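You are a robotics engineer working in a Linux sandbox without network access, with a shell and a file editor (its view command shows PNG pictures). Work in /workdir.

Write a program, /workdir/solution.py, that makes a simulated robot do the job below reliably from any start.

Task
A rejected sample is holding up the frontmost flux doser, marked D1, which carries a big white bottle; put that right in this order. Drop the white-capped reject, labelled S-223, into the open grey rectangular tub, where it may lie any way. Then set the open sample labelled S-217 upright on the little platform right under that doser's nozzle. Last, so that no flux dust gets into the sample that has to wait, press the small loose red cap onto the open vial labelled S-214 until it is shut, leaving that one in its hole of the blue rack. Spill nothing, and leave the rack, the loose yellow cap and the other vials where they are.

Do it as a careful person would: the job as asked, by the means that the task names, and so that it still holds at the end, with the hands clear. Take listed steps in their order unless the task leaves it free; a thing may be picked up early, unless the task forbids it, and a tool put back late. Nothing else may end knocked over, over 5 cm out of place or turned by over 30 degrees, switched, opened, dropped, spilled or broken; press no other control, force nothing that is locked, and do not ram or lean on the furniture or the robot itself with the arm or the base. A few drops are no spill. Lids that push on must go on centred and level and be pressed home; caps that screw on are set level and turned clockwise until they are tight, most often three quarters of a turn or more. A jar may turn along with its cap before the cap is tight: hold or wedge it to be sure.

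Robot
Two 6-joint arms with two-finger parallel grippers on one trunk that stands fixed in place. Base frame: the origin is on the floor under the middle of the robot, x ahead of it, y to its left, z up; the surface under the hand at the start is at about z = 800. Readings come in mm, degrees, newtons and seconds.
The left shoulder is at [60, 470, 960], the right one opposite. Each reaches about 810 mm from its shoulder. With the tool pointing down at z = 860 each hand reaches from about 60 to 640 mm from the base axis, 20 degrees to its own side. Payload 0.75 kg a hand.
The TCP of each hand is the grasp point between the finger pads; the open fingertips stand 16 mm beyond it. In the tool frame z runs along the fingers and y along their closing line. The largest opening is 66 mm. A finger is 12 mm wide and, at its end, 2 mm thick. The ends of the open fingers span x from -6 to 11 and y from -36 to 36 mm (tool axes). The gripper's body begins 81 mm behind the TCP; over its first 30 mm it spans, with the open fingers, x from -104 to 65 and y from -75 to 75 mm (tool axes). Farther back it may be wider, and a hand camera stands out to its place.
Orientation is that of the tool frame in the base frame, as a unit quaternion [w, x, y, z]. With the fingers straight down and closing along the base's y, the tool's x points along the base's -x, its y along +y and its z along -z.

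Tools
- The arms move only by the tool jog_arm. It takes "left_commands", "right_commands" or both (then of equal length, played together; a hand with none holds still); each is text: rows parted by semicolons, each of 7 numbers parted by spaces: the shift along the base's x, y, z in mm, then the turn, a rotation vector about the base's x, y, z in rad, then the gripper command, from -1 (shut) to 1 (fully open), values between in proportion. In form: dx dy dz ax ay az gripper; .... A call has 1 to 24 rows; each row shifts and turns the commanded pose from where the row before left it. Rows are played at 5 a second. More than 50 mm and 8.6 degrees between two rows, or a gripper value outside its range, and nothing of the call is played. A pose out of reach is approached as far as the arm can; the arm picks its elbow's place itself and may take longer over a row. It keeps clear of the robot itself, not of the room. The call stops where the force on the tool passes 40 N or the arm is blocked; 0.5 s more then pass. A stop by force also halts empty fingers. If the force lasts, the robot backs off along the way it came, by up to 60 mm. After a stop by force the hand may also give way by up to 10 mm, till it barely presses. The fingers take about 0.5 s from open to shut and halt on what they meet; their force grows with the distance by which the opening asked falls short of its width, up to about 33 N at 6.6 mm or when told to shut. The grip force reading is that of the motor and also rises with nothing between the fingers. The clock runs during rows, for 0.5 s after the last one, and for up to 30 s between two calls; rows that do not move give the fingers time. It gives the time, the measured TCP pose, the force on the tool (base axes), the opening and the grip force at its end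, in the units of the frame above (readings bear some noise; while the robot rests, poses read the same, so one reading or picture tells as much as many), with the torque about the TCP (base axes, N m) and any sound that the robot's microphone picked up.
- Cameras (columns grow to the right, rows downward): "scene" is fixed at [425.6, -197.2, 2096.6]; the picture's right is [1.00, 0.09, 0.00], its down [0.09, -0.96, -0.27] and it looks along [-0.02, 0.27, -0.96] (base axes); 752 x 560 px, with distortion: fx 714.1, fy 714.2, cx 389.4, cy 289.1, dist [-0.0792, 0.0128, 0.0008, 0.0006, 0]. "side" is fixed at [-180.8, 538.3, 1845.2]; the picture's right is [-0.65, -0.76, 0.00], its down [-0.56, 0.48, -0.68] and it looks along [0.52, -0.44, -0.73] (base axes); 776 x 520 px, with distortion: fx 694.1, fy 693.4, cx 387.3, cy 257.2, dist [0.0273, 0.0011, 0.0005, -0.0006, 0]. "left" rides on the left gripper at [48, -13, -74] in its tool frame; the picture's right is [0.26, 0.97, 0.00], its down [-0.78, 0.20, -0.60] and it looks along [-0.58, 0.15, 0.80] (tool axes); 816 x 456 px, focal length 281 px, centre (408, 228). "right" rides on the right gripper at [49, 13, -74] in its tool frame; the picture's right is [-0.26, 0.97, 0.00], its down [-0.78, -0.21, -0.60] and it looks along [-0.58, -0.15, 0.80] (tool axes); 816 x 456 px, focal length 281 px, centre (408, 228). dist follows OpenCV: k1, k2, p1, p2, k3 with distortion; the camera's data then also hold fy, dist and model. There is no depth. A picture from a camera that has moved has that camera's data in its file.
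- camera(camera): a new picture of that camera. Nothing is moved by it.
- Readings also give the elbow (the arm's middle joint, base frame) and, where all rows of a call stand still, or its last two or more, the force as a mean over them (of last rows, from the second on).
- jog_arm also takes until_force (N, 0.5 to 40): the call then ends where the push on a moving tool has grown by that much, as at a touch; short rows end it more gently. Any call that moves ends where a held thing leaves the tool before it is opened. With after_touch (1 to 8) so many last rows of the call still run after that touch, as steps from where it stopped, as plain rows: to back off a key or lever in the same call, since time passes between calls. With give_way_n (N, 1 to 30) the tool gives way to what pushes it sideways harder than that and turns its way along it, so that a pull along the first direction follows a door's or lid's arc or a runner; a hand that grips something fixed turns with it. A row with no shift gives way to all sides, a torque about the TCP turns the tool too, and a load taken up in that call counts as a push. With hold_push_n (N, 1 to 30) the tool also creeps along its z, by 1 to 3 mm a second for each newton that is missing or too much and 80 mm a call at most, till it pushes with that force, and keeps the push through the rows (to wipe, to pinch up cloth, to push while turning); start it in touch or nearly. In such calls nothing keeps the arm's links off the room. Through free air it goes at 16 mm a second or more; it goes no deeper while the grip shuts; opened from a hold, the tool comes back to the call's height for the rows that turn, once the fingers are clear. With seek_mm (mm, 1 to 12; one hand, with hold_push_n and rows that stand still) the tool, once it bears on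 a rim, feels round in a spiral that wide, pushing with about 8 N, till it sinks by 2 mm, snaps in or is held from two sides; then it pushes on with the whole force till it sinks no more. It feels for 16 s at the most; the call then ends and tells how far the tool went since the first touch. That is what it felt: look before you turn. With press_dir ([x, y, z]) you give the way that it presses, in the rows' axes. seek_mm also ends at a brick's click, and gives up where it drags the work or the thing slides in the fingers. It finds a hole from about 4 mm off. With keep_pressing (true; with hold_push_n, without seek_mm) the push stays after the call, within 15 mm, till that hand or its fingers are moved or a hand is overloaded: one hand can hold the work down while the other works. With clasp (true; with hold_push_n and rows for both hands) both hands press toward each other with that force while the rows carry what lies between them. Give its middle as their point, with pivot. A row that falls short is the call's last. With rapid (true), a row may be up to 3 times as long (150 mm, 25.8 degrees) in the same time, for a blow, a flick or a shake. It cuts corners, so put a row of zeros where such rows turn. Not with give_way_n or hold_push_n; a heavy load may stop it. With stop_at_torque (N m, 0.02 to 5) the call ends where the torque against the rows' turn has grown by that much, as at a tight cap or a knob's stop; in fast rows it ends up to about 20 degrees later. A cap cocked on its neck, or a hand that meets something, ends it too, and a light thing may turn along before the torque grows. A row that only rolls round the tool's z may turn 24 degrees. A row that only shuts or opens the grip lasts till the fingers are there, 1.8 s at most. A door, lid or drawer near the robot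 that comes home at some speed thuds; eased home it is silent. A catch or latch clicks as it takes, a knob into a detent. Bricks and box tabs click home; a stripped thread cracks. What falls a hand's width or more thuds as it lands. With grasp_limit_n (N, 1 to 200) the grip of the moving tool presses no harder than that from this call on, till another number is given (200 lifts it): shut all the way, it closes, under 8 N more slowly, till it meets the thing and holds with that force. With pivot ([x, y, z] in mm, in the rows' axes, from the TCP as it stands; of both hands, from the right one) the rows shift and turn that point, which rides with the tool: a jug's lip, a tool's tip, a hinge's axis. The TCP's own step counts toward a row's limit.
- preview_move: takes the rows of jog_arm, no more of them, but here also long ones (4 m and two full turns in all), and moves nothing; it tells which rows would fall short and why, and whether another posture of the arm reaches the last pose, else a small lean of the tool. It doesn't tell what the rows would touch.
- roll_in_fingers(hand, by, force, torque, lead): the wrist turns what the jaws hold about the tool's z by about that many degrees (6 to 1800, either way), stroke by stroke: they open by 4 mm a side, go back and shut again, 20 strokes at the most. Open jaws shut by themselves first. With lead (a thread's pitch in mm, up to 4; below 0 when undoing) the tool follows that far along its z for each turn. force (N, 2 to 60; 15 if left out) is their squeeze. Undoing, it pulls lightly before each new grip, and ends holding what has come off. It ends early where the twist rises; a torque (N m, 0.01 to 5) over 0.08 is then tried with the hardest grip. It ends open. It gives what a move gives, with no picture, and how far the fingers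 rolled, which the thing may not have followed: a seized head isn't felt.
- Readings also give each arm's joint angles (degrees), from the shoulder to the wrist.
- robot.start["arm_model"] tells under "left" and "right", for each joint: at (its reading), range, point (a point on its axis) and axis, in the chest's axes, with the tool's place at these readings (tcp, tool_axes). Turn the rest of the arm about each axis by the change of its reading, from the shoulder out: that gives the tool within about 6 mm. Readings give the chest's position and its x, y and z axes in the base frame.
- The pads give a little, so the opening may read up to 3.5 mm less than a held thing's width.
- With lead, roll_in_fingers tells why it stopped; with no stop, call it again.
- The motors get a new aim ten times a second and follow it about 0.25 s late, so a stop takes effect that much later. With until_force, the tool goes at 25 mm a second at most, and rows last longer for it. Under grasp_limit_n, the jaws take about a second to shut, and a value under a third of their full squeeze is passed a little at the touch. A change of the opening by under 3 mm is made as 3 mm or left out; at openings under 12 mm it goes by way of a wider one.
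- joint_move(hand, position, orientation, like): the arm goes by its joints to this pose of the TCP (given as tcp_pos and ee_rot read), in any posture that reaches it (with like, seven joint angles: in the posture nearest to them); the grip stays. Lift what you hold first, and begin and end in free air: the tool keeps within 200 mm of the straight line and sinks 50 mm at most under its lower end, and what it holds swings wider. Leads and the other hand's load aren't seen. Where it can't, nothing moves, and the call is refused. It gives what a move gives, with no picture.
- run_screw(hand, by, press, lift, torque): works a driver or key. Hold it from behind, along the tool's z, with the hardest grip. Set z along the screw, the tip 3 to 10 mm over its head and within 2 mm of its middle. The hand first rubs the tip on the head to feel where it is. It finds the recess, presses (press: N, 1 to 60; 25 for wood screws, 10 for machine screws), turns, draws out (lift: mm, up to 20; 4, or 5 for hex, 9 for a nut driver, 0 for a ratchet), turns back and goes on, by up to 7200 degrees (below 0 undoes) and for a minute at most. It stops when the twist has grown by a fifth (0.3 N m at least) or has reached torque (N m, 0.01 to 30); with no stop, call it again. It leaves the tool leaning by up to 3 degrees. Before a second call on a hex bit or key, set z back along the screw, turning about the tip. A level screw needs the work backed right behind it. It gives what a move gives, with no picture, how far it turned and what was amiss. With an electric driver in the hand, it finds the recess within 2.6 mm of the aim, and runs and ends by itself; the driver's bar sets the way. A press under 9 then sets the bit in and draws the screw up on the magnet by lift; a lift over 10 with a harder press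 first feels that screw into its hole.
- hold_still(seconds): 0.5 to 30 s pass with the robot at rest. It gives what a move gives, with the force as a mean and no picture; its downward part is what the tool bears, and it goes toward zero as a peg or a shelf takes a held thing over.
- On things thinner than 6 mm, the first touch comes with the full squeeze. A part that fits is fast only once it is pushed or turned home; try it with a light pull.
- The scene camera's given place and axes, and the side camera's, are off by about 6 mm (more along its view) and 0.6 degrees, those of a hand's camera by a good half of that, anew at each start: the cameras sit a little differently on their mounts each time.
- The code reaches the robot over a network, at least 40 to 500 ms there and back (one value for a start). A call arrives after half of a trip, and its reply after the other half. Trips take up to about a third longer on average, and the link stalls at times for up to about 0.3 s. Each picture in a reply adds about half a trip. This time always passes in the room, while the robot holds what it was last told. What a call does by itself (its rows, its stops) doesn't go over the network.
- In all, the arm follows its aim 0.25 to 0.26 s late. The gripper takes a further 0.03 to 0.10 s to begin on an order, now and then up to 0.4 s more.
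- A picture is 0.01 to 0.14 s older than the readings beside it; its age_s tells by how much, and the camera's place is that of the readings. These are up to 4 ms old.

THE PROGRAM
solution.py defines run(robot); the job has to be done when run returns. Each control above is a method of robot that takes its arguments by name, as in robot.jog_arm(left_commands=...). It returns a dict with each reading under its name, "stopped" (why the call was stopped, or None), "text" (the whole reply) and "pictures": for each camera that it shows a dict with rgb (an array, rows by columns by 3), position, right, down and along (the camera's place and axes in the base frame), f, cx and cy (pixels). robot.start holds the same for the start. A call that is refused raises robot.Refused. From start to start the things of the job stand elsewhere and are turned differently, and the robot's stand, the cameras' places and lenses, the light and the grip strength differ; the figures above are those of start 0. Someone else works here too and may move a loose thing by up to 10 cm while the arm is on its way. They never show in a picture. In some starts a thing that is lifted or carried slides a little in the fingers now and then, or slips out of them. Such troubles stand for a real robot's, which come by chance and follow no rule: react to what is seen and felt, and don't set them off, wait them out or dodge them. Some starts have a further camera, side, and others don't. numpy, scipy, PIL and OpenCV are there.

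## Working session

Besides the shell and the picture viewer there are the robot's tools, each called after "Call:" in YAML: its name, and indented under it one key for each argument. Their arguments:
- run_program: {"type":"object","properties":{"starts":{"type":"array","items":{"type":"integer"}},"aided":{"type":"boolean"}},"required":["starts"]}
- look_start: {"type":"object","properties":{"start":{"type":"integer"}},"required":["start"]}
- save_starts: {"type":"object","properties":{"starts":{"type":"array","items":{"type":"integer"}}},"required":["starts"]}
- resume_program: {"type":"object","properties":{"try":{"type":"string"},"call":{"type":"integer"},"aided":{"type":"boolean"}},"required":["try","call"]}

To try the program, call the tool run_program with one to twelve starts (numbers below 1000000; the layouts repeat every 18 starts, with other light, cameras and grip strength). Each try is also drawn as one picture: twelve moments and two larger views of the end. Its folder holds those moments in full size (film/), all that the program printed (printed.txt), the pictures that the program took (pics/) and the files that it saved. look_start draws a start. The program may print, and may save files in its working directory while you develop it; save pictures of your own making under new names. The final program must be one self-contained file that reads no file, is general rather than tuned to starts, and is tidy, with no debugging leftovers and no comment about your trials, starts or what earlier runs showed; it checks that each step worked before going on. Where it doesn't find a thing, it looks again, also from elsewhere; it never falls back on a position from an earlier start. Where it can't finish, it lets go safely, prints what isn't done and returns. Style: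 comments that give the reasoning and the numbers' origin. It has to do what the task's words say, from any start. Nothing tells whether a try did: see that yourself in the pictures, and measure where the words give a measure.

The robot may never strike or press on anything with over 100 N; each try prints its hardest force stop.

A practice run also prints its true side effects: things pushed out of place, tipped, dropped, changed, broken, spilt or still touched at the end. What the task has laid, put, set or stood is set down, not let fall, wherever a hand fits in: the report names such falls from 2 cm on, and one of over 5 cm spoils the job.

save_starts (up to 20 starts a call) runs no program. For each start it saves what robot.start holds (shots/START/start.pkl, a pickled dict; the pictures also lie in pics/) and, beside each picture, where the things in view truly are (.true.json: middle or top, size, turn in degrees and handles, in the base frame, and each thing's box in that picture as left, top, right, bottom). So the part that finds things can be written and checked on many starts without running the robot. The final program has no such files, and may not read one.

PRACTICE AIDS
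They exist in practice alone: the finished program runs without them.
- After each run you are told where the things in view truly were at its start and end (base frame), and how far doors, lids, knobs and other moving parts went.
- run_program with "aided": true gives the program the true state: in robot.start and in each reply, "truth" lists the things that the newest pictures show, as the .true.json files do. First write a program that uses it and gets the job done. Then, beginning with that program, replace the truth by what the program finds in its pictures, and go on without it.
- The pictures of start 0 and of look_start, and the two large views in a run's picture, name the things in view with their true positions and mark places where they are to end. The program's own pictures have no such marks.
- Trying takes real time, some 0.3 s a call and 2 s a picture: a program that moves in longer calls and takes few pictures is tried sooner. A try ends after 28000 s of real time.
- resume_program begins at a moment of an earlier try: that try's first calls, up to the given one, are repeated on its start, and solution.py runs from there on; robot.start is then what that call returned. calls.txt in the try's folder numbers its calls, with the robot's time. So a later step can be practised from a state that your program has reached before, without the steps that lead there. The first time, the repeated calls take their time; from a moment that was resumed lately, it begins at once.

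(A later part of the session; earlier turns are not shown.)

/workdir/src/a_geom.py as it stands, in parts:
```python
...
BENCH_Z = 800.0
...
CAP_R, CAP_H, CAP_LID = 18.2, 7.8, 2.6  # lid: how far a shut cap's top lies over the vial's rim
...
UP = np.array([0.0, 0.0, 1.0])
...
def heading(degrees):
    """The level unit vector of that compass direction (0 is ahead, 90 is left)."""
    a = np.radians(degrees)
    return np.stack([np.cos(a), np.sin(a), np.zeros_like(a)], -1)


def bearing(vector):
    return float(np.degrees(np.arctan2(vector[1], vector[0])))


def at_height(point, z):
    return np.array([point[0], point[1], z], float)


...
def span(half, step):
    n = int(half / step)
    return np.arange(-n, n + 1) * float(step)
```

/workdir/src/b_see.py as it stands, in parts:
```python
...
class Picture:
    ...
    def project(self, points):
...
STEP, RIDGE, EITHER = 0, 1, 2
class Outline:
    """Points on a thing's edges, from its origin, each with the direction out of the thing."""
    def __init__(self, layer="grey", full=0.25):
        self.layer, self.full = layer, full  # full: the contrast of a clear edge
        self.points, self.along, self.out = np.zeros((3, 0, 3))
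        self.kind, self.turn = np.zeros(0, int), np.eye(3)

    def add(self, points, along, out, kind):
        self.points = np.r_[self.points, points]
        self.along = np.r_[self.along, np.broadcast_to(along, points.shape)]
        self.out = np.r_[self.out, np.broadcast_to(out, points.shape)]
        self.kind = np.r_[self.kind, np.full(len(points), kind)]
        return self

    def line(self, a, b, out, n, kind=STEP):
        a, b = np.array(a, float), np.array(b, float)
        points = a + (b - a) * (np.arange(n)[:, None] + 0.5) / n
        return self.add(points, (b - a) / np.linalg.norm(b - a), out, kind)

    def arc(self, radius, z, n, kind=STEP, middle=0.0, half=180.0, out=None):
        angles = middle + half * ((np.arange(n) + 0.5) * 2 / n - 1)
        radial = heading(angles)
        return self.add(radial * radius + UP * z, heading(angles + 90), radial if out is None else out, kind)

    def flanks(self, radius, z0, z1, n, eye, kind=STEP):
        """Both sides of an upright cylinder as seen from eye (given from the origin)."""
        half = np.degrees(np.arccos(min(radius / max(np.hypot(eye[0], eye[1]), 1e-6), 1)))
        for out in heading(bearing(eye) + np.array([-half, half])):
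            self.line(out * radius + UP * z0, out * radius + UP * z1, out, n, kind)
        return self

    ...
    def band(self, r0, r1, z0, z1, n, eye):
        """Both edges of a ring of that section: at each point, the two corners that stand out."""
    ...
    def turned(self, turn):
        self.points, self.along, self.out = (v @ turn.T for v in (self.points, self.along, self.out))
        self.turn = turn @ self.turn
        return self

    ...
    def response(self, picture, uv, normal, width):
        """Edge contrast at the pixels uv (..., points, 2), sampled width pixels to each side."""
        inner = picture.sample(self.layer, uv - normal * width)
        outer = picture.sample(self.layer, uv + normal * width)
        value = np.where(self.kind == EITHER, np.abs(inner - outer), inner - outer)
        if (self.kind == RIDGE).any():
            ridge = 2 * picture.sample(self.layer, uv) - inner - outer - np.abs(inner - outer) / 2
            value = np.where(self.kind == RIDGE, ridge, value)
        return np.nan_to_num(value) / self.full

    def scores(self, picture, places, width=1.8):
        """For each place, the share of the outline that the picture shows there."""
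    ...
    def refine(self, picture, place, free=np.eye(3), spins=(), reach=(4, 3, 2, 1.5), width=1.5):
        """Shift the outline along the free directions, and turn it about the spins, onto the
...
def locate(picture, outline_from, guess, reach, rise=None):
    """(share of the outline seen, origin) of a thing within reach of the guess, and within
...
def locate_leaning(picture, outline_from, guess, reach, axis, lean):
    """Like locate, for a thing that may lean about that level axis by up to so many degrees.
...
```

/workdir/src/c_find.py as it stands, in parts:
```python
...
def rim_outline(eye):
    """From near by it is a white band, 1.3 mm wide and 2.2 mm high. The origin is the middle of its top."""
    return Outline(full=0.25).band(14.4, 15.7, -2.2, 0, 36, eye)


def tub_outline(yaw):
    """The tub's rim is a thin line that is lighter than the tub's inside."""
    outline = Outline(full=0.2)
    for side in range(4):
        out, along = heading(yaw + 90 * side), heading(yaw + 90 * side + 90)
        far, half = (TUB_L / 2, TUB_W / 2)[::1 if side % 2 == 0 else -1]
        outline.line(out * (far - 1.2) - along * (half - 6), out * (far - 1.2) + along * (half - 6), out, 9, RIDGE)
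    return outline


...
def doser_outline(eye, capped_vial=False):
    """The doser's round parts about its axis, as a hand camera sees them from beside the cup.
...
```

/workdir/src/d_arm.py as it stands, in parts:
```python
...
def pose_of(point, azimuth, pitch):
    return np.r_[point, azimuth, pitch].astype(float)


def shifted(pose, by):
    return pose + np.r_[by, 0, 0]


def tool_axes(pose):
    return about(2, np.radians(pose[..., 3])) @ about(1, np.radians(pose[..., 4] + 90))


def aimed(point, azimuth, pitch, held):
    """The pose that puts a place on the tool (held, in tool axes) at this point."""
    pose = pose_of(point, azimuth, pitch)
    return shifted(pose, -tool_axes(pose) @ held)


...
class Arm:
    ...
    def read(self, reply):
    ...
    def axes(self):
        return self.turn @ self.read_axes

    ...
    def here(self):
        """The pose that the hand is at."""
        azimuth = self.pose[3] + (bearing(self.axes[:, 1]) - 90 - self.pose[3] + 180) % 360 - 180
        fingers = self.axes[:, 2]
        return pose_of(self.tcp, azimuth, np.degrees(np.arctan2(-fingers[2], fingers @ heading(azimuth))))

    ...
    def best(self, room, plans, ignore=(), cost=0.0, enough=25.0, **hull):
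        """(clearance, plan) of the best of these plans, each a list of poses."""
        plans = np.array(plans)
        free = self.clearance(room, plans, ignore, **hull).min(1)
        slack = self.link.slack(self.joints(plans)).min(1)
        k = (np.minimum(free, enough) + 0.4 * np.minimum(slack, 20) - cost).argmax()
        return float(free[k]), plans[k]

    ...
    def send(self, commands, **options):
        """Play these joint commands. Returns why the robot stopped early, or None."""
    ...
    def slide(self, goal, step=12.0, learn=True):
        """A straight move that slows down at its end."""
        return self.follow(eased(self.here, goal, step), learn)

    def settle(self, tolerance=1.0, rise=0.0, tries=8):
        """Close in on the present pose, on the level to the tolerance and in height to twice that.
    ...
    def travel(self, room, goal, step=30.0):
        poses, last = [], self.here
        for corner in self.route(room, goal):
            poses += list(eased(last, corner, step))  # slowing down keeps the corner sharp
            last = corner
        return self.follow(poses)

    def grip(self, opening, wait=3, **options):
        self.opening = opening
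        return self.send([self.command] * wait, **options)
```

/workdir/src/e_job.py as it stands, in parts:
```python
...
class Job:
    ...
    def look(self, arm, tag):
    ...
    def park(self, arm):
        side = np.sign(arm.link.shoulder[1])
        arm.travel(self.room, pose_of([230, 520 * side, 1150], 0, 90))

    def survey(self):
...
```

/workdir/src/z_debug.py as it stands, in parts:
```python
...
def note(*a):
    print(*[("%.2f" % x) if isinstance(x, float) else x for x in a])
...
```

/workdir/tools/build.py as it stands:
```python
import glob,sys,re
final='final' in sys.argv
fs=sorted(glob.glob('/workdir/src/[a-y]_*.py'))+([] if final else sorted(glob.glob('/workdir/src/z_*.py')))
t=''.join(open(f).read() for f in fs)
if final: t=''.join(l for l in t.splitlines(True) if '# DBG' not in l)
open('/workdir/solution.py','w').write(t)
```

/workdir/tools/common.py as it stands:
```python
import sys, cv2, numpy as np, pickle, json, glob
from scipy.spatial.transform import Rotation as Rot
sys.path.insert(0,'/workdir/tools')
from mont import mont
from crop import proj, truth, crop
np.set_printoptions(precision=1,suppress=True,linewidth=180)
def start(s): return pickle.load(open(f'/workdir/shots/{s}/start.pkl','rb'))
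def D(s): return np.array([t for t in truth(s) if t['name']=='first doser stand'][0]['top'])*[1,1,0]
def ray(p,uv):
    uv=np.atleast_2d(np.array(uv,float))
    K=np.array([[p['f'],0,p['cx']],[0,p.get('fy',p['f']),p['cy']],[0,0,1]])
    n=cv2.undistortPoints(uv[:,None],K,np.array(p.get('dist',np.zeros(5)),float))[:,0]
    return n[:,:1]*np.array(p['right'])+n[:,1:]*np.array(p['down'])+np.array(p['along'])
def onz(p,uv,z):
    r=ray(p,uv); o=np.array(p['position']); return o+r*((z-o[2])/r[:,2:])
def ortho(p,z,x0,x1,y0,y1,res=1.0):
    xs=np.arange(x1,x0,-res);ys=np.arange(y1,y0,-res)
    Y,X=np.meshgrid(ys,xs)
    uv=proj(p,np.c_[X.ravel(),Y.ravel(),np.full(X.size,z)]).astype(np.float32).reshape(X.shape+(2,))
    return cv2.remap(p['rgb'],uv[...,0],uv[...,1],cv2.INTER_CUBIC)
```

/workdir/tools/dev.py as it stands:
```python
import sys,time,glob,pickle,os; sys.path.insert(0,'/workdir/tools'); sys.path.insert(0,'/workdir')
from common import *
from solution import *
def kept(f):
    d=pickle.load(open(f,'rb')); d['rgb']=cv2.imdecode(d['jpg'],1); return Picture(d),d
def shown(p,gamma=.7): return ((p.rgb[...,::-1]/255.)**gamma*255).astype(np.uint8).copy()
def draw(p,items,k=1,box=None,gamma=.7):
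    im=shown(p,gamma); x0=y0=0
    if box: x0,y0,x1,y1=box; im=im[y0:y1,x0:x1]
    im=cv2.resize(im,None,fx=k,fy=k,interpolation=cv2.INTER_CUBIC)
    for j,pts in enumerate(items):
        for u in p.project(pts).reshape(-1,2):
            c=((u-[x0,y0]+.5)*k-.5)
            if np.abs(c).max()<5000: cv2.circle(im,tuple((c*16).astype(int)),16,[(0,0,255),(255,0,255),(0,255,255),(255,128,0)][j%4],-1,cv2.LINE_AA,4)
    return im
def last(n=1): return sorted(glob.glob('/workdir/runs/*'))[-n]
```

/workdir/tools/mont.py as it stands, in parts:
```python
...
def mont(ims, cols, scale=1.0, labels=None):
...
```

View /workdir/view/a.png

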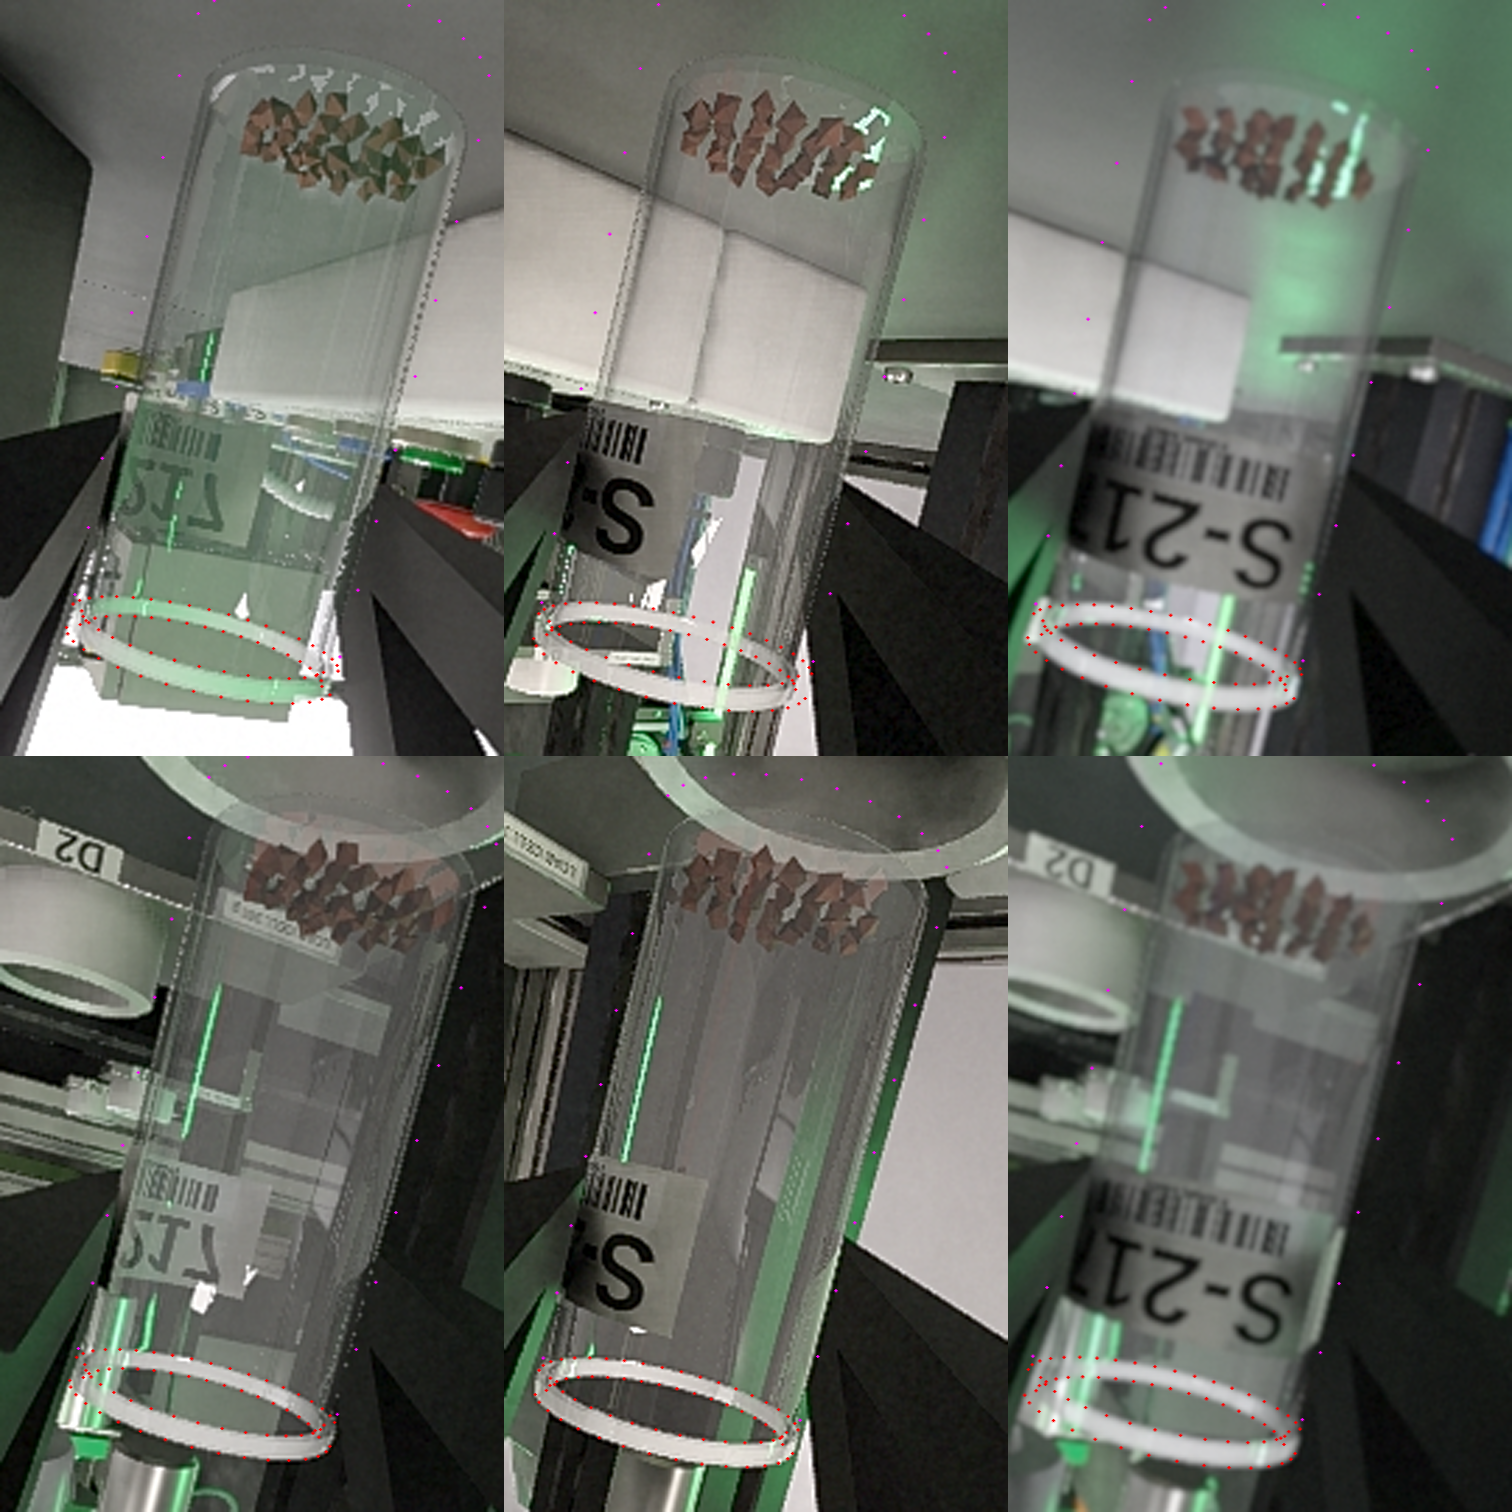

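```bash
cd /workdir && cat > /tmp/v.py <<'E'
exec(open('/workdir/tools/dev.py').read())
np.set_printoptions(precision=2)
TR={3:[-10,3.6,-3],11:[-12.7,-.5,-2.5],9:[-12.3,-1,-3.6]}
for s,rim in TR.items():
  # in-hand from the view before the grasp
  p,d=kept(f'runs/013_start{s}/k013_vial_above.pkl'); g=d['pose'][:3]+heading(d['pose'][3])*4+UP*(14-55)
  sh,pl=locate(p,rim_outline,g,10); r=pl-d['shift']
  for tag in('014_vial_at','015_vial_held'):
    p,d=kept(f'runs/013_start{s}/k{tag}.pkl'); print(s,tag,'from above',d['axes'].T@(r+d['shift']-d['tcp']),rim)
  R=np.arange(13,17,.125); acc=np.zeros((6,len(R))); Z=np.arange(-64,-57,.25); ab=np.zeros((3,len(Z)))
  for tag in ('015_vial_held','016_vial_up30','017_near2','018_near3','019_over','020_over2','021_half'):
    p,d=kept(f'runs/013_start{s}/k{tag}.pkl')
    pl=d['tcp']+d['axes']@rim; turn=d['axes']@tool_axes(pose_of([0,0,0],0,25)).T
    v=(pl-p.pos)/np.linalg.norm(pl-p.pos); free=np.linalg.svd(v[None])[2][1:]
    o=rim_outline(turn.T@(p.pos-pl)).turned(turn); sh,pl=o.refine(p,pl,free,spins=d['axes'][:,1]); turn=o.turn; eye=turn.T@(p.pos-pl)
    for i,z in enumerate(np.arange(-12,-63,-10)+2):
      for j,r in enumerate(R):
        o=Outline(full=.15).flanks(r,z,z+7,10,eye,EITHER).turned(turn); acc[i,j]+=o.scores(p,pl[None],1.0)[0]
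    for i,r in enumerate((13,13.7,14.4)):
      for j,z in enumerate(Z):
        o=Outline(full=.1).arc(r,z,30,EITHER,bearing(eye),60,-UP).turned(turn); ab[i,j]+=o.scores(p,pl[None],1.0)[0]
  print(' flank r',R[acc.argmax(1)],acc.max(1)/np.median(acc,1)); print(' bottom z',Z[ab.argmax(1)],ab.max(1),np.median(ab,1))
E
python3 /tmp/v.py
```

```text
3 014_vial_at from above [-13.46  -0.25  -1.95] [-10, 3.6, -3]
3 015_vial_held from above [-13.28  -0.94  -2.36] [-10, 3.6, -3]
 flank r [14.   13.88 14.5  14.25 13.5  13.88] [1.27 1.36 1.55 1.83 1.57 2.59]
 bottom z [-58.25 -58.   -57.5 ] [4.17 3.79 3.85] [1.78 1.75 1.68]
11 014_vial_at from above [-14.97  -0.76  -2.72] [-12.7, -0.5, -2.5]
11 015_vial_held from above [-15.23   0.75  -2.9 ] [-12.7, -0.5, -2.5]
 flank r [15.12 15.25 14.75 14.62 14.38 14.25] [1.23 1.69 1.52 1.78 2.02 2.07]
 bottom z [-59.  -58.5 -60. ] [4.83 4.64 4.38] [2.23 2.24 2.02]
9 014_vial_at from above [-15.25  -0.14  -2.59] [-12.3, -1, -3.6]
9 015_vial_held from above [-14.77   0.27  -3.41] [-12.3, -1, -3.6]
 flank r [15.38 14.75 14.5  14.25 14.12 13.88] [1.29 1.42 1.73 1.99 2.3  1.77]
 bottom z [-57.75 -57.25 -57.25] [4.55 4.32 3.8 ] [1.09 1.07 1.11]
```

```bash
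cd /workdir && cat > /tmp/v.py <<'E'
exec(open('/workdir/tools/dev.py').read())
np.set_printoptions(precision=2)
ims=[]
for s in (3,11,9):
  R=np.arange(13,17,.125); acc=np.zeros((4,len(R)))
  for tag in ('003_near','004_at','023_open','024_after'):
    p,d=kept(f'runs/013_start{s}/k{tag}.pkl')
    sh,foot=locate(p,lambda e:doser_outline(e,tag<'01'),d['origin'],8); eye=p.pos-foot
    if tag>'01':
        sh,pl=locate(p,rim_outline,foot+UP*1057,4); print(s,tag,sh,pl-foot,[np.array(t['centre'])-D(s) for t in d['truth'] if t['name']=='sample vial' and t['centre'][2]>1000])
    else:
      for i,z in enumerate((1014,1022,1030,1042)):
        for j,r in enumerate(R):
          acc[i,j]+=Outline(full=.15).flanks(r,z,z+7,10,eye,EITHER).scores(p,foot[None],1.0)[0]
    if tag=='004_at': ims.append(draw(p,[Outline().flanks(15.5,1012,1052,10,eye).points+foot],2.8,(340,60,520,330)))
  print(' flank r',R[acc.argmax(1)])
for s in (3,11,9):
    p,d=kept(f'runs/013_start{s}/k012_vial_view.pkl'); sh,pl=locate(p,rim_outline,d['tcp']+d['axes']@[0,0,90],25); eye=p.pos-pl
    c=p.project(pl).astype(int)
    ims.append(draw(p,[rim_outline(eye).points[::3]+pl,Outline().flanks(15.5,-62,0,8,eye).arc(15.5,-62,12,STEP,bearing(eye),70).points+pl],5,(c[0]-45,c[1]-110,c[0]+55,c[1]+35)))
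cv2.imwrite('view/a.png',mont(ims,3,1))
E
python3 /tmp/v.py
```

```text
3 023_open 0.7443312406539917 [   2.17    3.76 1058.1 ] [array([  -1.,    2., 1026.])]
3 024_after 0.7966108322143555 [   3.1     3.52 1057.55] [array([  -1.,    2., 1026.])]
 flank r [14.5  14.88 14.88 15.  ]
11 023_open 0.8633393049240112 [   0.28    1.7  1057.1 ] [array([   0.,    2., 1026.])]
11 024_after 0.8058226108551025 [   0.08    1.45 1056.95] [array([   0.,    2., 1026.])]
 flank r [14.38 14.62 15.12 15.25]
9 023_open 0.7423837780952454 [   3.56    2.22 1057.67] [array([   1.,    0., 1026.])]
9 024_after 0.7981927394866943 [  -0.65    0.17 1056.72] [array([   1.,    0., 1026.])]
 flank r [14.75 14.88 15.   16.  ]
```

View /workdir/view/a.png

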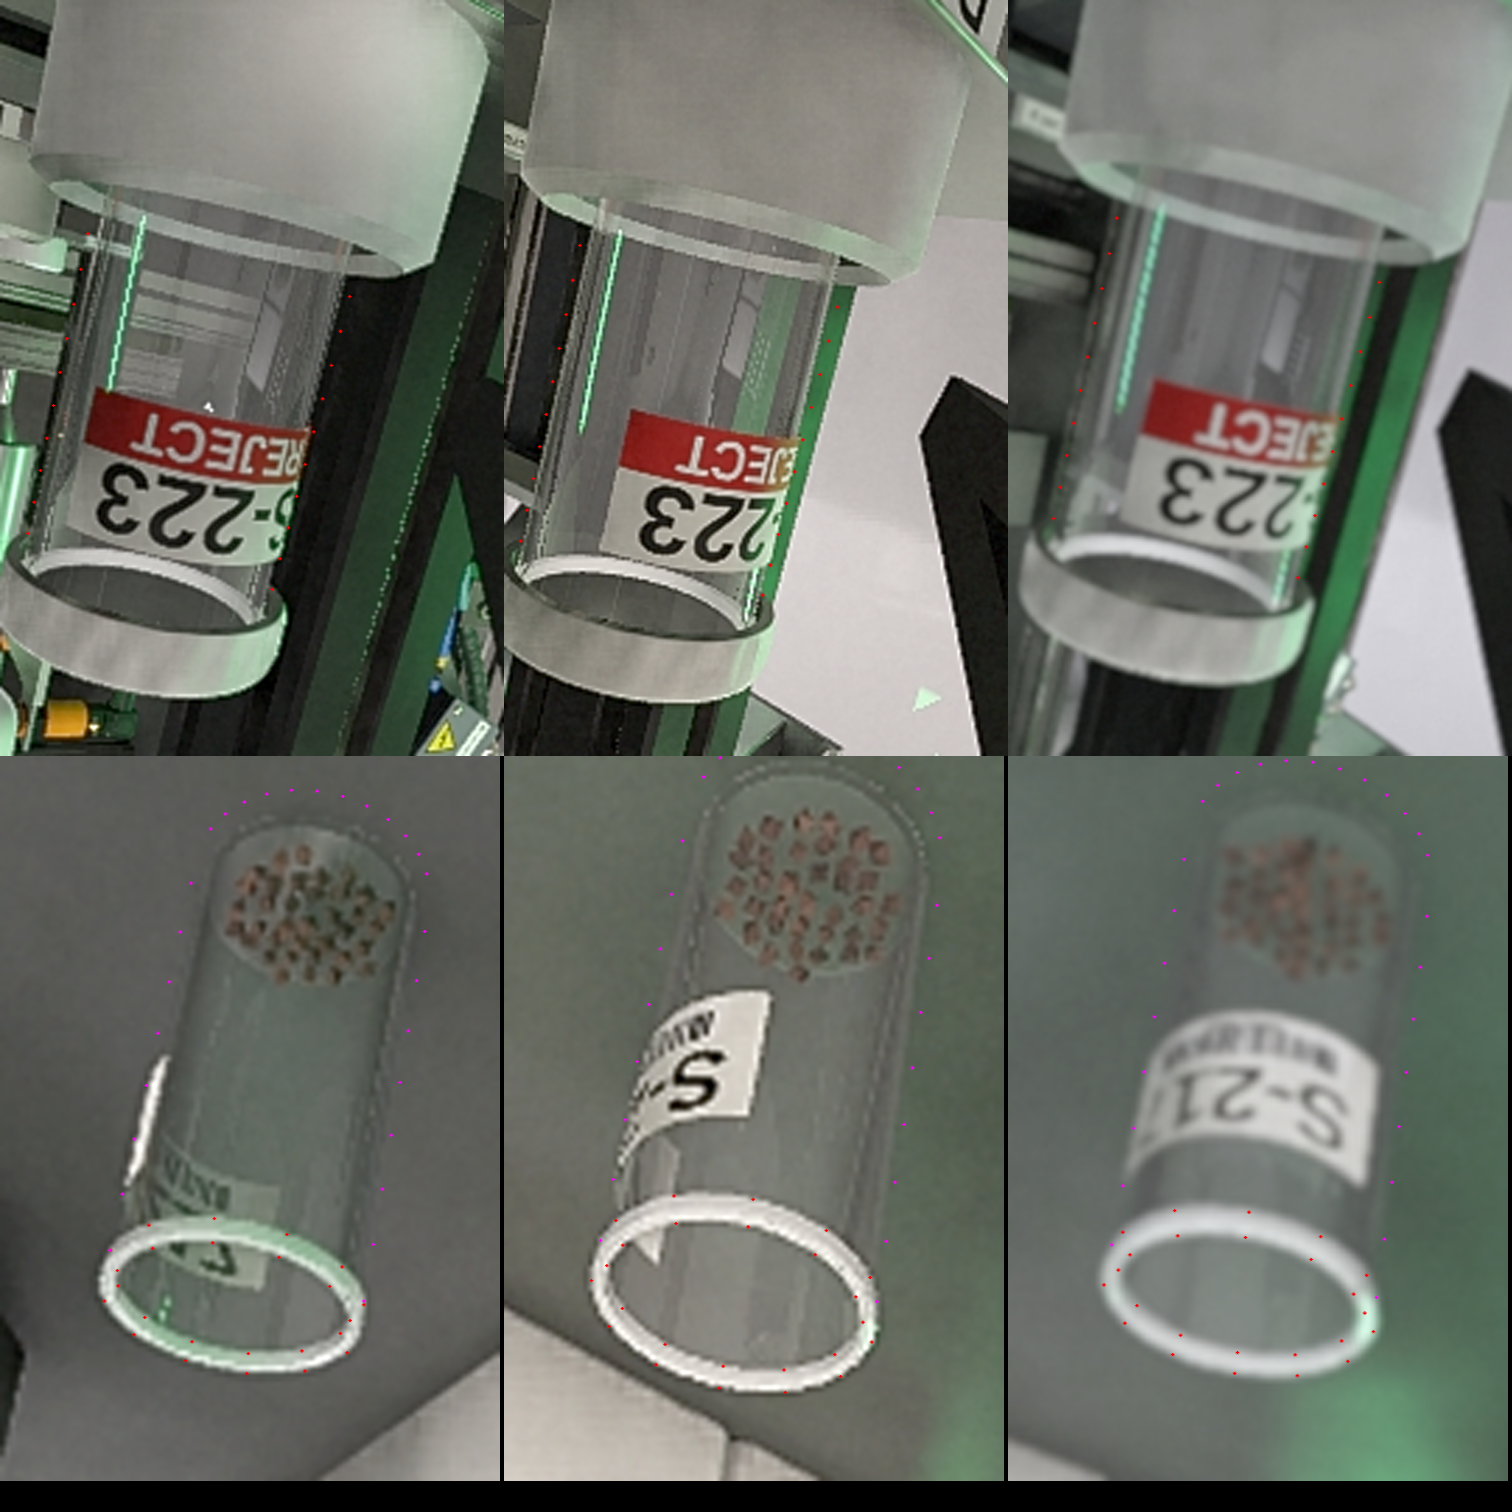

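```bash
cd /workdir && python3 - <<'E'
t=open('src/b_see.py').read()
t=t.replace("""        self.layer, self.full = layer, full  # full: the contrast of a clear edge
""","""        self.layer, self.full = layer, full  # full: the contrast of a clear edge, for the points added next
""")
t=t.replace("self.kind, self.turn = np.zeros(0, int), np.eye(3)","self.kind, self.contrast, self.turn = np.zeros(0, int), np.zeros(0), np.eye(3)")
t=t.replace("""        self.kind = np.r_[self.kind, np.full(len(points), kind)]
""","""        self.kind = np.r_[self.kind, np.full(len(points), kind)]
        self.contrast = np.r_[self.contrast, np.full(len(points), self.full)]
""")
t=t.replace("np.nan_to_num(value) / self.full","np.nan_to_num(value) / self.contrast")
t=t.replace('''    def flanks(self, radius, z0, z1, n, eye, kind=STEP):
        """Both sides of an upright cylinder as seen from eye (given from the origin)."""
''','''    def flanks(self, radius, z0, z1, n, eye, kind=STEP, flare=0.0):
        """Both sides of an upright cylinder as seen from eye (given from the origin)."""
''').replace("self.line(out * radius + UP * z0, out * radius + UP * z1, out, n, kind)","self.line(out * radius + UP * z0, out * (radius + flare) + UP * z1, out, n, kind)")
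open('src/b_see.py','w').write(t)
t=open('src/c_find.py').read()
t=t.replace('''def tub_outline(''','''def vial_outline(eye):
    """The rim, with the faint edges of the clear body, which tapers. From the side, the
    rim's flat ellipse tells the distance poorly, and the body's length tells it well."""
    outline = rim_outline(eye)
    outline.full = 0.1
    outline.flanks(14.0, -54, -28, 10, eye, EITHER, 0.65)
    return outline.arc(13.7, -58.2, 24, EITHER, bearing(eye), 60, -UP)


def tub_outline(''',1)
open('src/c_find.py','w').write(t)
E
python3 tools/build.py; cat > /tmp/v.py <<'E'
exec(open('/workdir/tools/dev.py').read())
np.set_printoptions(precision=1)
TR={3:[-10,3.6,-3],11:[-12.7,-.5,-2.5],9:[-12.3,-1,-3.6]}
def held(p,g,axis):
    sh,pl,turn=locate_leaning(p,rim_outline,g,8,axis,5)
    v=(pl-p.pos)/np.linalg.norm(pl-p.pos); free=np.linalg.svd(v[None])[2][1:]
    fits=[]
    for dd in span(7,1):
        q=pl+v*dd
        o=rim_outline(turn.T@(p.pos-q)).turned(turn); s1,q=o.refine(p,q,free,axis,(3,2)); t=o.turn
        o=vial_outline(t.T@(p.pos-q)).turned(t); s2,q=o.refine(p,q,spins=axis,reach=(2,1.5),width=1.2)
        fits.append((s2,q,o.turn))
    return max(fits,key=lambda f:f[0])
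for s,rim in TR.items():
  for tag in ('015_vial_held','016_vial_up30','017_near2','018_near3','019_over','020_over2','021_half','022_down'):
    p,d=kept(f'runs/013_start{s}/k{tag}.pkl')
    sh,pl,turn=held(p,d['tcp']+heading(d['pose'][3])*4+UP*14,d['axes'][:,1]); bot=pl-turn[:,2]*62
    print(s,tag,'%.2f'%sh,d['axes'].T@(pl-d['tcp']),d['axes'].T@(bot-d['tcp']))
E
python3 /tmp/v.py
```

```text
3 015_vial_held 0.78 [-10.5   3.7  -2.2] [45.8  4.5 23.6]
3 016_vial_up30 0.71 [-13.8   4.    1.2] [42.7  3.3 26.6]
3 017_near2 0.86 [-8.6  2.8 -4.2] [47.6  3.9 22.1]
3 018_near3 0.79 [-10.1   3.5  -2.9] [46.5  3.9 22.5]
3 019_over 0.79 [-10.4   3.8  -3. ] [46.2  4.  22.3]
3 020_over2 0.78 [-10.4   3.7  -3.1] [46.2  3.8 22.4]
3 021_half 0.78 [-8.5  3.5 -4.7] [47.9  3.3 21.1]
3 022_down 0.79 [-10.1   3.2  -3. ] [46.9  2.9 21.4]
11 015_vial_held 0.84 [-12.   -0.5  -3.2] [44.1 -0.2 23.1]
11 016_vial_up30 0.68 [-18.3  -0.    4.5] [38.7 -1.4 28.7]
11 017_near2 0.78 [-15.5  -0.6   1. ] [40.9 -1.6 26.5]
11 018_near3 0.80 [-14.5  -0.6  -0.1] [42.  -1.1 25.4]
11 019_over 0.85 [-12.2  -0.8  -3.1] [44.  -0.6 23.1]
11 020_over2 0.84 [-12.5  -0.5  -2.8] [43.7 -0.4 23.3]
11 021_half 0.88 [-12.4  -0.7  -3.1] [43.8 -0.3 23.2]
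11 022_down 0.83 [-14.7   0.1  -0.3] [41.9  0.7 24.9]
9 015_vial_held 0.79 [-13.   -0.5  -2.7] [43.  -0.7 23.8]
9 016_vial_up30 0.69 [-12.9  -0.   -2.7] [43.2 -1.3 23.7]
9 017_near2 0.80 [-11.7  -1.4  -4.1] [44.2 -1.3 22.7]
9 018_near3 0.79 [-11.   -1.6  -4.3] [44.9 -1.5 22.5]
9 019_over 0.73 [-13.5  -0.6  -1.9] [42.8 -0.6 24.1]
9 020_over2 0.74 [-17.8   1.    3.3] [39.4  1.  27.2]
9 021_half 0.74 [-13.1  -0.8  -2.3] [43.3 -1.1 23.3]
9 022_down 0.67 [-19.1   1.2   5. ] [38.2  1.3 28.7]
```

```bash
cd /workdir && cat > /tmp/v.py <<'E'
exec(open('/workdir/tools/dev.py').read())
np.set_printoptions(precision=1)
TR={3:[-10,3.6,-3],11:[-12.7,-.5,-2.5],9:[-12.3,-1,-3.6]}
def ends(eye):
    o=Outline(full=.3).band(14.4,15.7,-2.2,0,120,eye)
    k=np.abs(o.points@heading(bearing(eye)+90))>13.2
    for a in ('points','along','out','kind','contrast'): setattr(o,a,getattr(o,a)[k])
    return o
def held(p,g,axis):
    sh,pl,turn=locate_leaning(p,rim_outline,g,8,axis,5)
    v=(pl-p.pos)/np.linalg.norm(pl-p.pos); free=np.linalg.svd(v[None])[2][1:]
    major=np.cross(v,turn[:,2]); major/=np.linalg.norm(major); minor=np.cross(v,major)
    fits=[]
    for dd in span(9,.5):
      for lat in span(1.5,.25):
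        q=pl+v*dd+major*lat
        fits.append((ends(turn.T@(p.pos-q)).turned(turn).scores(p,q[None],1.3)[0],q,turn))
    return max(fits,key=lambda f:f[0])
ims=[]
for s,rim in TR.items():
  tags=('015_vial_held','016_vial_up30','017_near2','018_near3','019_over','020_over2','021_half','022_down')
  G=[kept(f'runs/013_start{s}/k{tag}.pkl')[0].layers['grey'] for tag in tags]
  for i,tag in enumerate(tags):
    p,d=kept(f'runs/013_start{s}/k{tag}.pkl'); msg=''
    for mode in (0,1):
        if mode: p.layers['grey']=np.min(G[max(i-2,0):i+1],0)
        sh,pl,turn=held(p,d['tcp']+heading(d['pose'][3])*4+UP*14,d['axes'][:,1]); bot=pl-turn[:,2]*62
        msg+=' | %.2f %s %s'%(sh,d['axes'].T@(pl-d['tcp']),d['axes'].T@(bot-d['tcp']))
    print(s,tag,msg)
E
python3 /tmp/v.py
```

```text
3 015_vial_held  | 0.45 [-19.5   7.2   8.6] [37.3  7.9 33.3] | 0.45 [-19.5   7.2   8.6] [37.3  7.9 33.3]
3 016_vial_up30  | 0.49 [-13.    3.3   0.1] [43.5  2.6 25.7] | 0.46 [-12.8   3.2  -0.1] [43.9  2.5 25.1]
3 017_near2  | 0.60 [-8.   3.2 -4.9] [48.3  4.3 20.9] | 0.58 [-7.9  3.1 -5.2] [48.2  4.2 21.1]
3 018_near3  | 0.51 [-8.8  2.2 -4.4] [47.9  2.7 20.6] | 0.59 [-10.    2.9  -3. ] [46.4  3.4 22.8]
3 019_over  | 0.49 [-9.   2.3 -4.6] [47.5  2.4 20.8] | 0.60 [-10.4   3.2  -2.9] [46.1  3.3 22.7]
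3 020_over2  | 0.52 [-9.1  2.5 -4.4] [47.3  2.6 21.4] | 0.50 [-9.   2.4 -4.7] [47.5  2.5 20.8]
3 021_half  | 0.50 [-8.7  2.4 -4.4] [47.8  2.1 21. ] | 0.50 [-9.1  2.4 -4. ] [47.4  2.2 21.6]
3 022_down  | 0.55 [-13.9   4.9   1.6] [43.2  4.6 25.6] | 0.52 [-9.5  2.5 -3.6] [47.3  2.2 21.3]
11 015_vial_held  | 0.63 [-13.4   0.   -1.6] [42.9  0.4 24.3] | 0.63 [-13.4   0.   -1.6] [42.9  0.4 24.3]
11 016_vial_up30  | 0.65 [-15.2  -1.2   1. ] [41.3 -2.6 26.5] | 0.62 [-9.  -0.1 -6.4] [46.8 -1.5 20.4]
11 017_near2  | 0.66 [-16.7  -0.8   2.4] [39.8 -1.8 27.9] | 0.65 [-15.5  -1.4   0.8] [40.8 -2.4 26.7]
11 018_near3  | 0.61 [-16.4  -0.7   2.2] [40.1 -1.2 27.6] | 0.64 [-15.2  -1.4   0.7] [41.1 -1.9 26.6]
11 019_over  | 0.65 [-14.7  -1.3  -0.1] [41.6 -1.1 25.9] | 0.62 [-9.3 -0.1 -6.6] [46.9  0.1 19.5]
11 020_over2  | 0.69 [-14.6  -1.1  -0.2] [41.6 -1.1 25.8] | 0.68 [-14.6  -1.1  -0.3] [41.7 -1.1 25.8]
11 021_half  | 0.63 [-15.4  -1.    0.4] [40.9 -0.6 26.4] | 0.65 [-15.   -0.8  -0.1] [41.3 -0.4 25.9]
11 022_down  | 0.54 [-14.5  -0.8  -0.6] [41.9 -0.2 25.4] | 0.68 [-14.5  -0.8  -0.5] [41.8 -0.2 25.4]
9 015_vial_held  | 0.53 [-13.8   0.3  -1.9] [42.1  0.1 24.8] | 0.53 [-13.8   0.3  -1.9] [42.1  0.1 24.8]
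9 016_vial_up30  | 0.59 [-10.6  -2.2  -5.3] [45.1 -3.4 21.9] | 0.59 [-14.7  -0.3  -0.6] [41.3 -1.6 26. ]
9 017_near2  | 0.55 [-12.9  -1.3  -2.8] [43.1 -1.2 23.7] | 0.65 [-13.2  -1.2  -2.4] [42.8 -1.1 24.1]
9 018_near3  | 0.54 [-16.9   0.4   2.6] [39.6  0.5 28.1] | 0.58 [-12.4  -1.1  -2.8] [43.6 -1.  23.9]
9 019_over  | 0.60 [-18.6   0.9   4. ] [38.   0.8 29.2] | 0.55 [-13.4  -1.   -2.1] [42.5 -1.  24.7]
9 020_over2  | 0.59 [-17.6   0.7   3.1] [39.2  0.7 27.7] | 0.55 [-11.1  -2.   -4.6] [44.8 -2.1 22.2]
9 021_half  | 0.61 [-19.3   1.    4.9] [37.6  0.7 29.4] | 0.60 [-18.6   0.6   4. ] [38.2  0.3 28.8]
9 022_down  | 0.56 [-17.9   0.6   3.4] [39.   0.6 28.2] | 0.58 [-11.7  -2.   -3.8] [44.5 -2.  22.3]
```

```bash
cd /workdir && python3 - <<'E'
t=open('src/c_find.py').read()
a=t.index("def vial_outline("); b=t.index("def tub_outline(")
t=t[:a]+t[b:]
open('src/c_find.py','w').write(t)
t=open('src/b_see.py').read()
t=t.replace("self.kind, self.contrast, self.turn = np.zeros(0, int), np.zeros(0), np.eye(3)","self.kind, self.turn = np.zeros(0, int), np.eye(3)")
t=t.replace("        self.contrast = np.r_[self.contrast, np.full(len(points), self.full)]\n","").replace("/ self.contrast","/ self.full").replace(", for the points added next","")
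t=t.replace("kind=STEP, flare=0.0):","kind=STEP):").replace("out * (radius + flare)","out * radius")
open('src/b_see.py','w').write(t)
E
cat > src/z_probe.py <<'E'


def run(robot):
    job = Job(robot)
    job.park(job.left); job.park(job.right)
    job.survey()
    arm, room = job.right, job.room
    P = 65
    tip = np.array([4.0, 0, 16])  # the lowest corner of a fingertip
    def show(tag):
        note(tag, "tcp", arm.tcp, "here", arm.here[3:], "F", arm.force, "T", np.array(arm.reply["right_wrist_torque"])*100, "gap", arm.gap, "dq", np.degrees(arm.command - arm.q) * 10)
    foot = at_height(job.cap, BENCH_Z)
    azs = np.arange(-60, 91, 5)
    out = bearing(job.cap - arm.link.shoulder)
    free, (grasp, hover, view) = arm.best(room, [[aimed(foot + UP * h, az, P, tip) for h in (1, 22, 70)] for az in azs], ["bench"], np.abs(azs - out) * 0.05, gap=56)
    note("plan", free, grasp)
    arm.grip(56, 1)
    arm.travel(room, view)
    for tag, pose, reach in (("cap_view", hover, 30), ("cap_hover", None, 8)):
        picture = job.look(arm, tag)
        share, place = locate(picture, cap_outline, job.cap, reach)
        arm.shift = arm.shift + job.cap - place
        note(tag, share, place - job.cap)
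        if pose is not None:
            arm.slide(pose)
    arm.slide(shifted(grasp, UP * 6), 6); arm.settle(1.2); show("low")
    arm.slide(shifted(grasp, -UP * 5), 4, learn=False); show("touch")
    picture = job.look(arm, "cap_at")
    share, place = locate(picture, cap_outline, job.cap, 8)
    held = arm.axes.T @ (place - arm.tcp)
    note("at", share, place - job.cap, held)
    arm.grip(0, 6); show("shut")
    job.look(arm, "cap_held")
    arm.slide(hover)
    job.look(arm, "cap_up")
    held[1] = 0
    rim = job.waiting
    az = job.machine.yaw + 45
    def over(h): return aimed(rim + UP * (CAP_H + h), az, P, held)
    arm.travel(room, over(45))
    for h, nxt in ((45, 25), (25, 12), (12, 5), (5, None)):
        picture = job.look(arm, "rim_%d" % h)
        share, place = locate(picture, rim_outline, rim, 20 if h > 30 else 5)
        s2, cap = locate(picture, cap_outline, arm.tcp + arm.axes @ held, 6)
        note("rim", h, share, place - rim, "cap", s2, arm.axes.T @ (cap - arm.tcp))
        if h > 20: arm.shift = arm.shift + rim - place
        if h == 25: held[1] = (arm.axes.T @ (cap - arm.tcp))[1]
        if nxt: arm.slide(over(nxt), 6)
    arm.settle(0.8); show("settled"); job.look(arm, "rim_settled")
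    arm.slide(over(-8), 3, learn=False); show("down"); job.look(arm, "down")
    for f in (8, 16, 26):
        arm.send([arm.command] * 12, hold_push_n=f, press_dir=[0, 0, -1]); show("push %d" % f)
        note([l for l in arm.reply["text"].splitlines() if not l.startswith(("left", "right", "chest", "truth"))][:6])
        job.look(arm, "push%d" % f)
    arm.grip(44, 4); show("open")
    arm.unsure = True
    arm.slide(over(40)); show("up"); job.look(arm, "after")
    arm.slide(aimed(rim, az, 45, [0, 0, 70])); job.look(arm, "after2")
E
python3 tools/build.py
```

```text
(no output)
```

Call:
run_program:
  starts: [3]
  aided: true

```text
start 3: the program ran to its end; ended at 59 s after 39 calls; force stops 2, the hardest at 40 N; side effects: none; picture: runs/014_start3/film.png
truly, at the start (base frame, mm): rejected sample vial middle [706.0, 220.0, 1026.0], turned -90.0 degrees; reject tub middle [350.0, -71.0, 856.0], turned -57.0 degrees; sample vial middle [401.0, 72.0, 831.0], turned -36.0 degrees; first doser stand top [706.0, 220.0, 995.0], turned -90.0 degrees; sample vial middle [546.0, -272.0, 835.0], turned -90.0 degrees; front mixer cup middle [481.0, 333.0, 1206.0], turned to 0.0 degrees (shut 0.0, open 360.0); front clamp shoe middle [471.0, 353.0, 1273.0], slid to -0.0 (shut 0.0, open 4.0); front mixer clamp middle [471.0, 334.0, 1268.0], turned to 0.0 degrees (shut 0.0, open 155.0); vial cap middle [350.0, -400.0, 804.0], turned -90.0 degrees; jar lid middle [560.0, -490.0, 859.0], turned -90.0 degrees; vial cap middle [546.0, -356.0, 865.0], turned -90.0 degrees; jar lid middle [560.0, -575.0, 859.0], turned -90.0 degrees; iron ore jar middle [560.0, -490.0, 831.0], turned -90.0 degrees; dosed sample vial middle [546.0, -356.0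, 835.0], turned -90.0 degrees; limestone jar middle [560.0, -575.0, 831.0], turned -90.0 degrees; small vial rack middle [567.0, -335.0, 821.0], turned -90.0 degrees
truly, at the end (base frame, mm): rejected sample vial middle [706.0, 220.0, 1026.0], turned -90.0 degrees; reject tub middle [350.0, -71.0, 856.0], turned -57.0 degrees; sample vial middle [401.0, 72.0, 831.0], turned -36.0 degrees; first doser stand top [706.0, 220.0, 995.0], turned -90.0 degrees; sample vial middle [551.0, -272.0, 835.0], turned -94.0 degrees; vial cap middle [551.0, -272.0, 865.0], turned -136.0 degrees; vial cap middle [548.0, -354.0, 865.0], turned -91.0 degrees; dosed sample vial middle [548.0, -354.0, 835.0], turned -91.0 degrees; small vial rack middle [570.0, -334.0, 821.0], turned -91.0 degrees; blank vial middle [591.0, -313.0, 835.0], turned -91.0 degrees; blank vial middle [592.0, -271.0, 835.0], turned -91.0 degrees; rear mixer button middle [529.0, -174.0, 856.0], slid to -0.0 (shut 0.0, open 4.0); emergency stop button middle [610.0, -170.0, 874.0], slid to 0.0 (shut 0.0, open 8.0); jar lid middle [560.0, -490.0, 859.0], turned -90.0 degrees; front mixer button middle [529.0, -126.0, 856.0], slid to -0.0 (shut 0.0, open 4.0); iron ore jar middle [560.0, -490.0, 831.0], turned -90.0 degrees
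truly, parts that move: front mixer cup turns from 0 (shut) to 360 (open) degrees: 0 at the start, 0 to 0 on the way, 0 at the end; front clamp shoe slides from 0 (shut) to 4 (open) mm: -0 at the start, -0 to -0 on the way, -0 at the end; front mixer clamp turns from 0 (shut) to 155 (open) degrees: 0 at the start, 0 to 0 on the way, 0 at the end; rear mixer button slides from 0 (shut) to 4 (open) mm: -0 at the start, -0 to -0 on the way, -0 at the end; front mixer button slides from 0 (shut) to 4 (open) mm: -0 at the start, -0 to -0 on the way, -0 at the end; dose button slides from 0 (shut) to 4 (open) mm: -0 at the start, -0 to -0 on the way, -0 at the end; grams dial turns from 0 (shut) to 100 (open) degrees: 0 at the start, 0 to 0 on the way, 0 at the end; emergency stop button slides from 0 (shut) to 8 (open) mm: 0 at the start, 0 to 0 on the way, 0 at the end
ap 0.90 [ 0.8 -0.6  9.4]
   follow right [ 544.5 -301.   907.3   45.1   65. ] err [ 0.7 -0.5 -0.8] [0 1 1 1 0 0]
rim_25 turn [ 2.7  0.4 -3.1]
rim 25 0.72 [-0.2 -0.3 -0.4] cap 0.85 [ 0.8 -1.3 10.4]
   follow right [ 543.6 -300.   894.3   45.1   65. ] err [-0.8  2.1 -1.8] [1 1 1 1 0 0]
rim_12 turn [ 2.8  0.3 -3.2]
rim 12 0.49 [-0.7  0.5  0.2] cap 0.83 [ 0.5 -0.8  9.9]
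   follow right [ 543.6 -300.   887.3   45.1   65. ] err [-0.6  0.5 -0.4] [0 1 1 1 0 0]
rim_5 turn [ 2.7  0.4 -3.2]
rim 5 0.27 [-1.4 -0.1  0.8] cap 0.81 [ 0.2 -1.2 10.4]
settled tcp [ 543.  -299.5  886.9] here [45.1 65.2] F [1.7 1.4 6.1] T [-17.  33.  11.] gap 35.30 dq [-3.5  0.2 -1.1  7.7 -1.1 -9. ]
rim_settled turn [ 2.6  0.4 -3.2]
   follow right [ 543.6 -300.   874.3   45.1   65. ] err [1.2 0.9 4.8] [0 1 1 1 0 0]
down tcp [ 544.8 -299.1  879.1] here [44.8 64.5] F [2.6 1.1 9.5] T [-8. 35. 10.] gap 35.30 dq [ -3.    3.9   1.6   5.6  -3.1 -11.1]
down turn [ 2.7  0.1 -3.2]
push 8 tcp [ 545.7 -299.1  878.6] here [44.8 63.8] F [-0.6 -0.2 12.6] T [-10.  35.   8.] gap 35.30 dq [-2.4  4.  -0.9  2.4  3.6 -7. ]
['time_s: 45.4', 'stops so far: 1, the hardest at 40 N']
push8 turn [ 2.6  0.2 -3.2]
push 16 tcp [ 548.4 -297.3  878.2] here [44.8 62.8] F [-1.8 -0.3 18.4] T [ 4. 46.  4.] gap 35.30 dq [-2.5  3.  -3.8 -6.3 18.2  2.3]
['time_s: 48.6', 'stops so far: 1, the hardest at 40 N']
push16 turn [ 2.7  0.3 -3.2]
push 26 tcp [ 553.8 -294.9  871.8] here [44.9 60.8] F [-7.3 -1.9 31.9] T [-14.  53.  13.] gap 35.30 dq [ -2.7  -4.4 -12.4 -22.7  54.4  22.6]
['time_s: 51.7', 'heard: snap', 'stops so far: 1, the hardest at 40 N']
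push26 turn [ 2.6  0.3 -2.3]
stopped stopped in row 2 (right hand): the force on the tool passed its limit at 40 N (the readings are from after the stop); the commanded pose is now the measured one ['stops so far: 2, the hardest at 40 N', 'stopped in row 2 (right hand): the force on the tool passed its limit at 40 N (the readings are from after the stop); the commanded pose is now the measured one']
open tcp [ 550.2 -296.3  855.9] here [45.4 62.1] F [2.6 1.5 2.6] T [ 4. 22.  7.] gap 44.60 dq [ -1.4 -11.6  -5.5   3.    1.3  -3.5]
   follow right [ 543.6 -300.   922.3   45.1   65. ] err [-1.8 -1.1 -2.7] [1 0 0 0 1 1]
up tcp [ 541.8 -301.1  919.6] here [45.4 65.8] F [-0.3 -0.4 -8.5] T [ 16. -32.  -9.] gap 44.30 dq [  0.3 -23.2 -10.1  -1.5   3.6   1.5]
after turn [ 2.7  0.4 -2.2]
   follow right [ 512.6 -333.1  915.5   45.1   45. ] err [1.1 0.2 1.2] [0 0 1 1 0 0]
after2 turn [ 2.3  0.8 -3.3]
```

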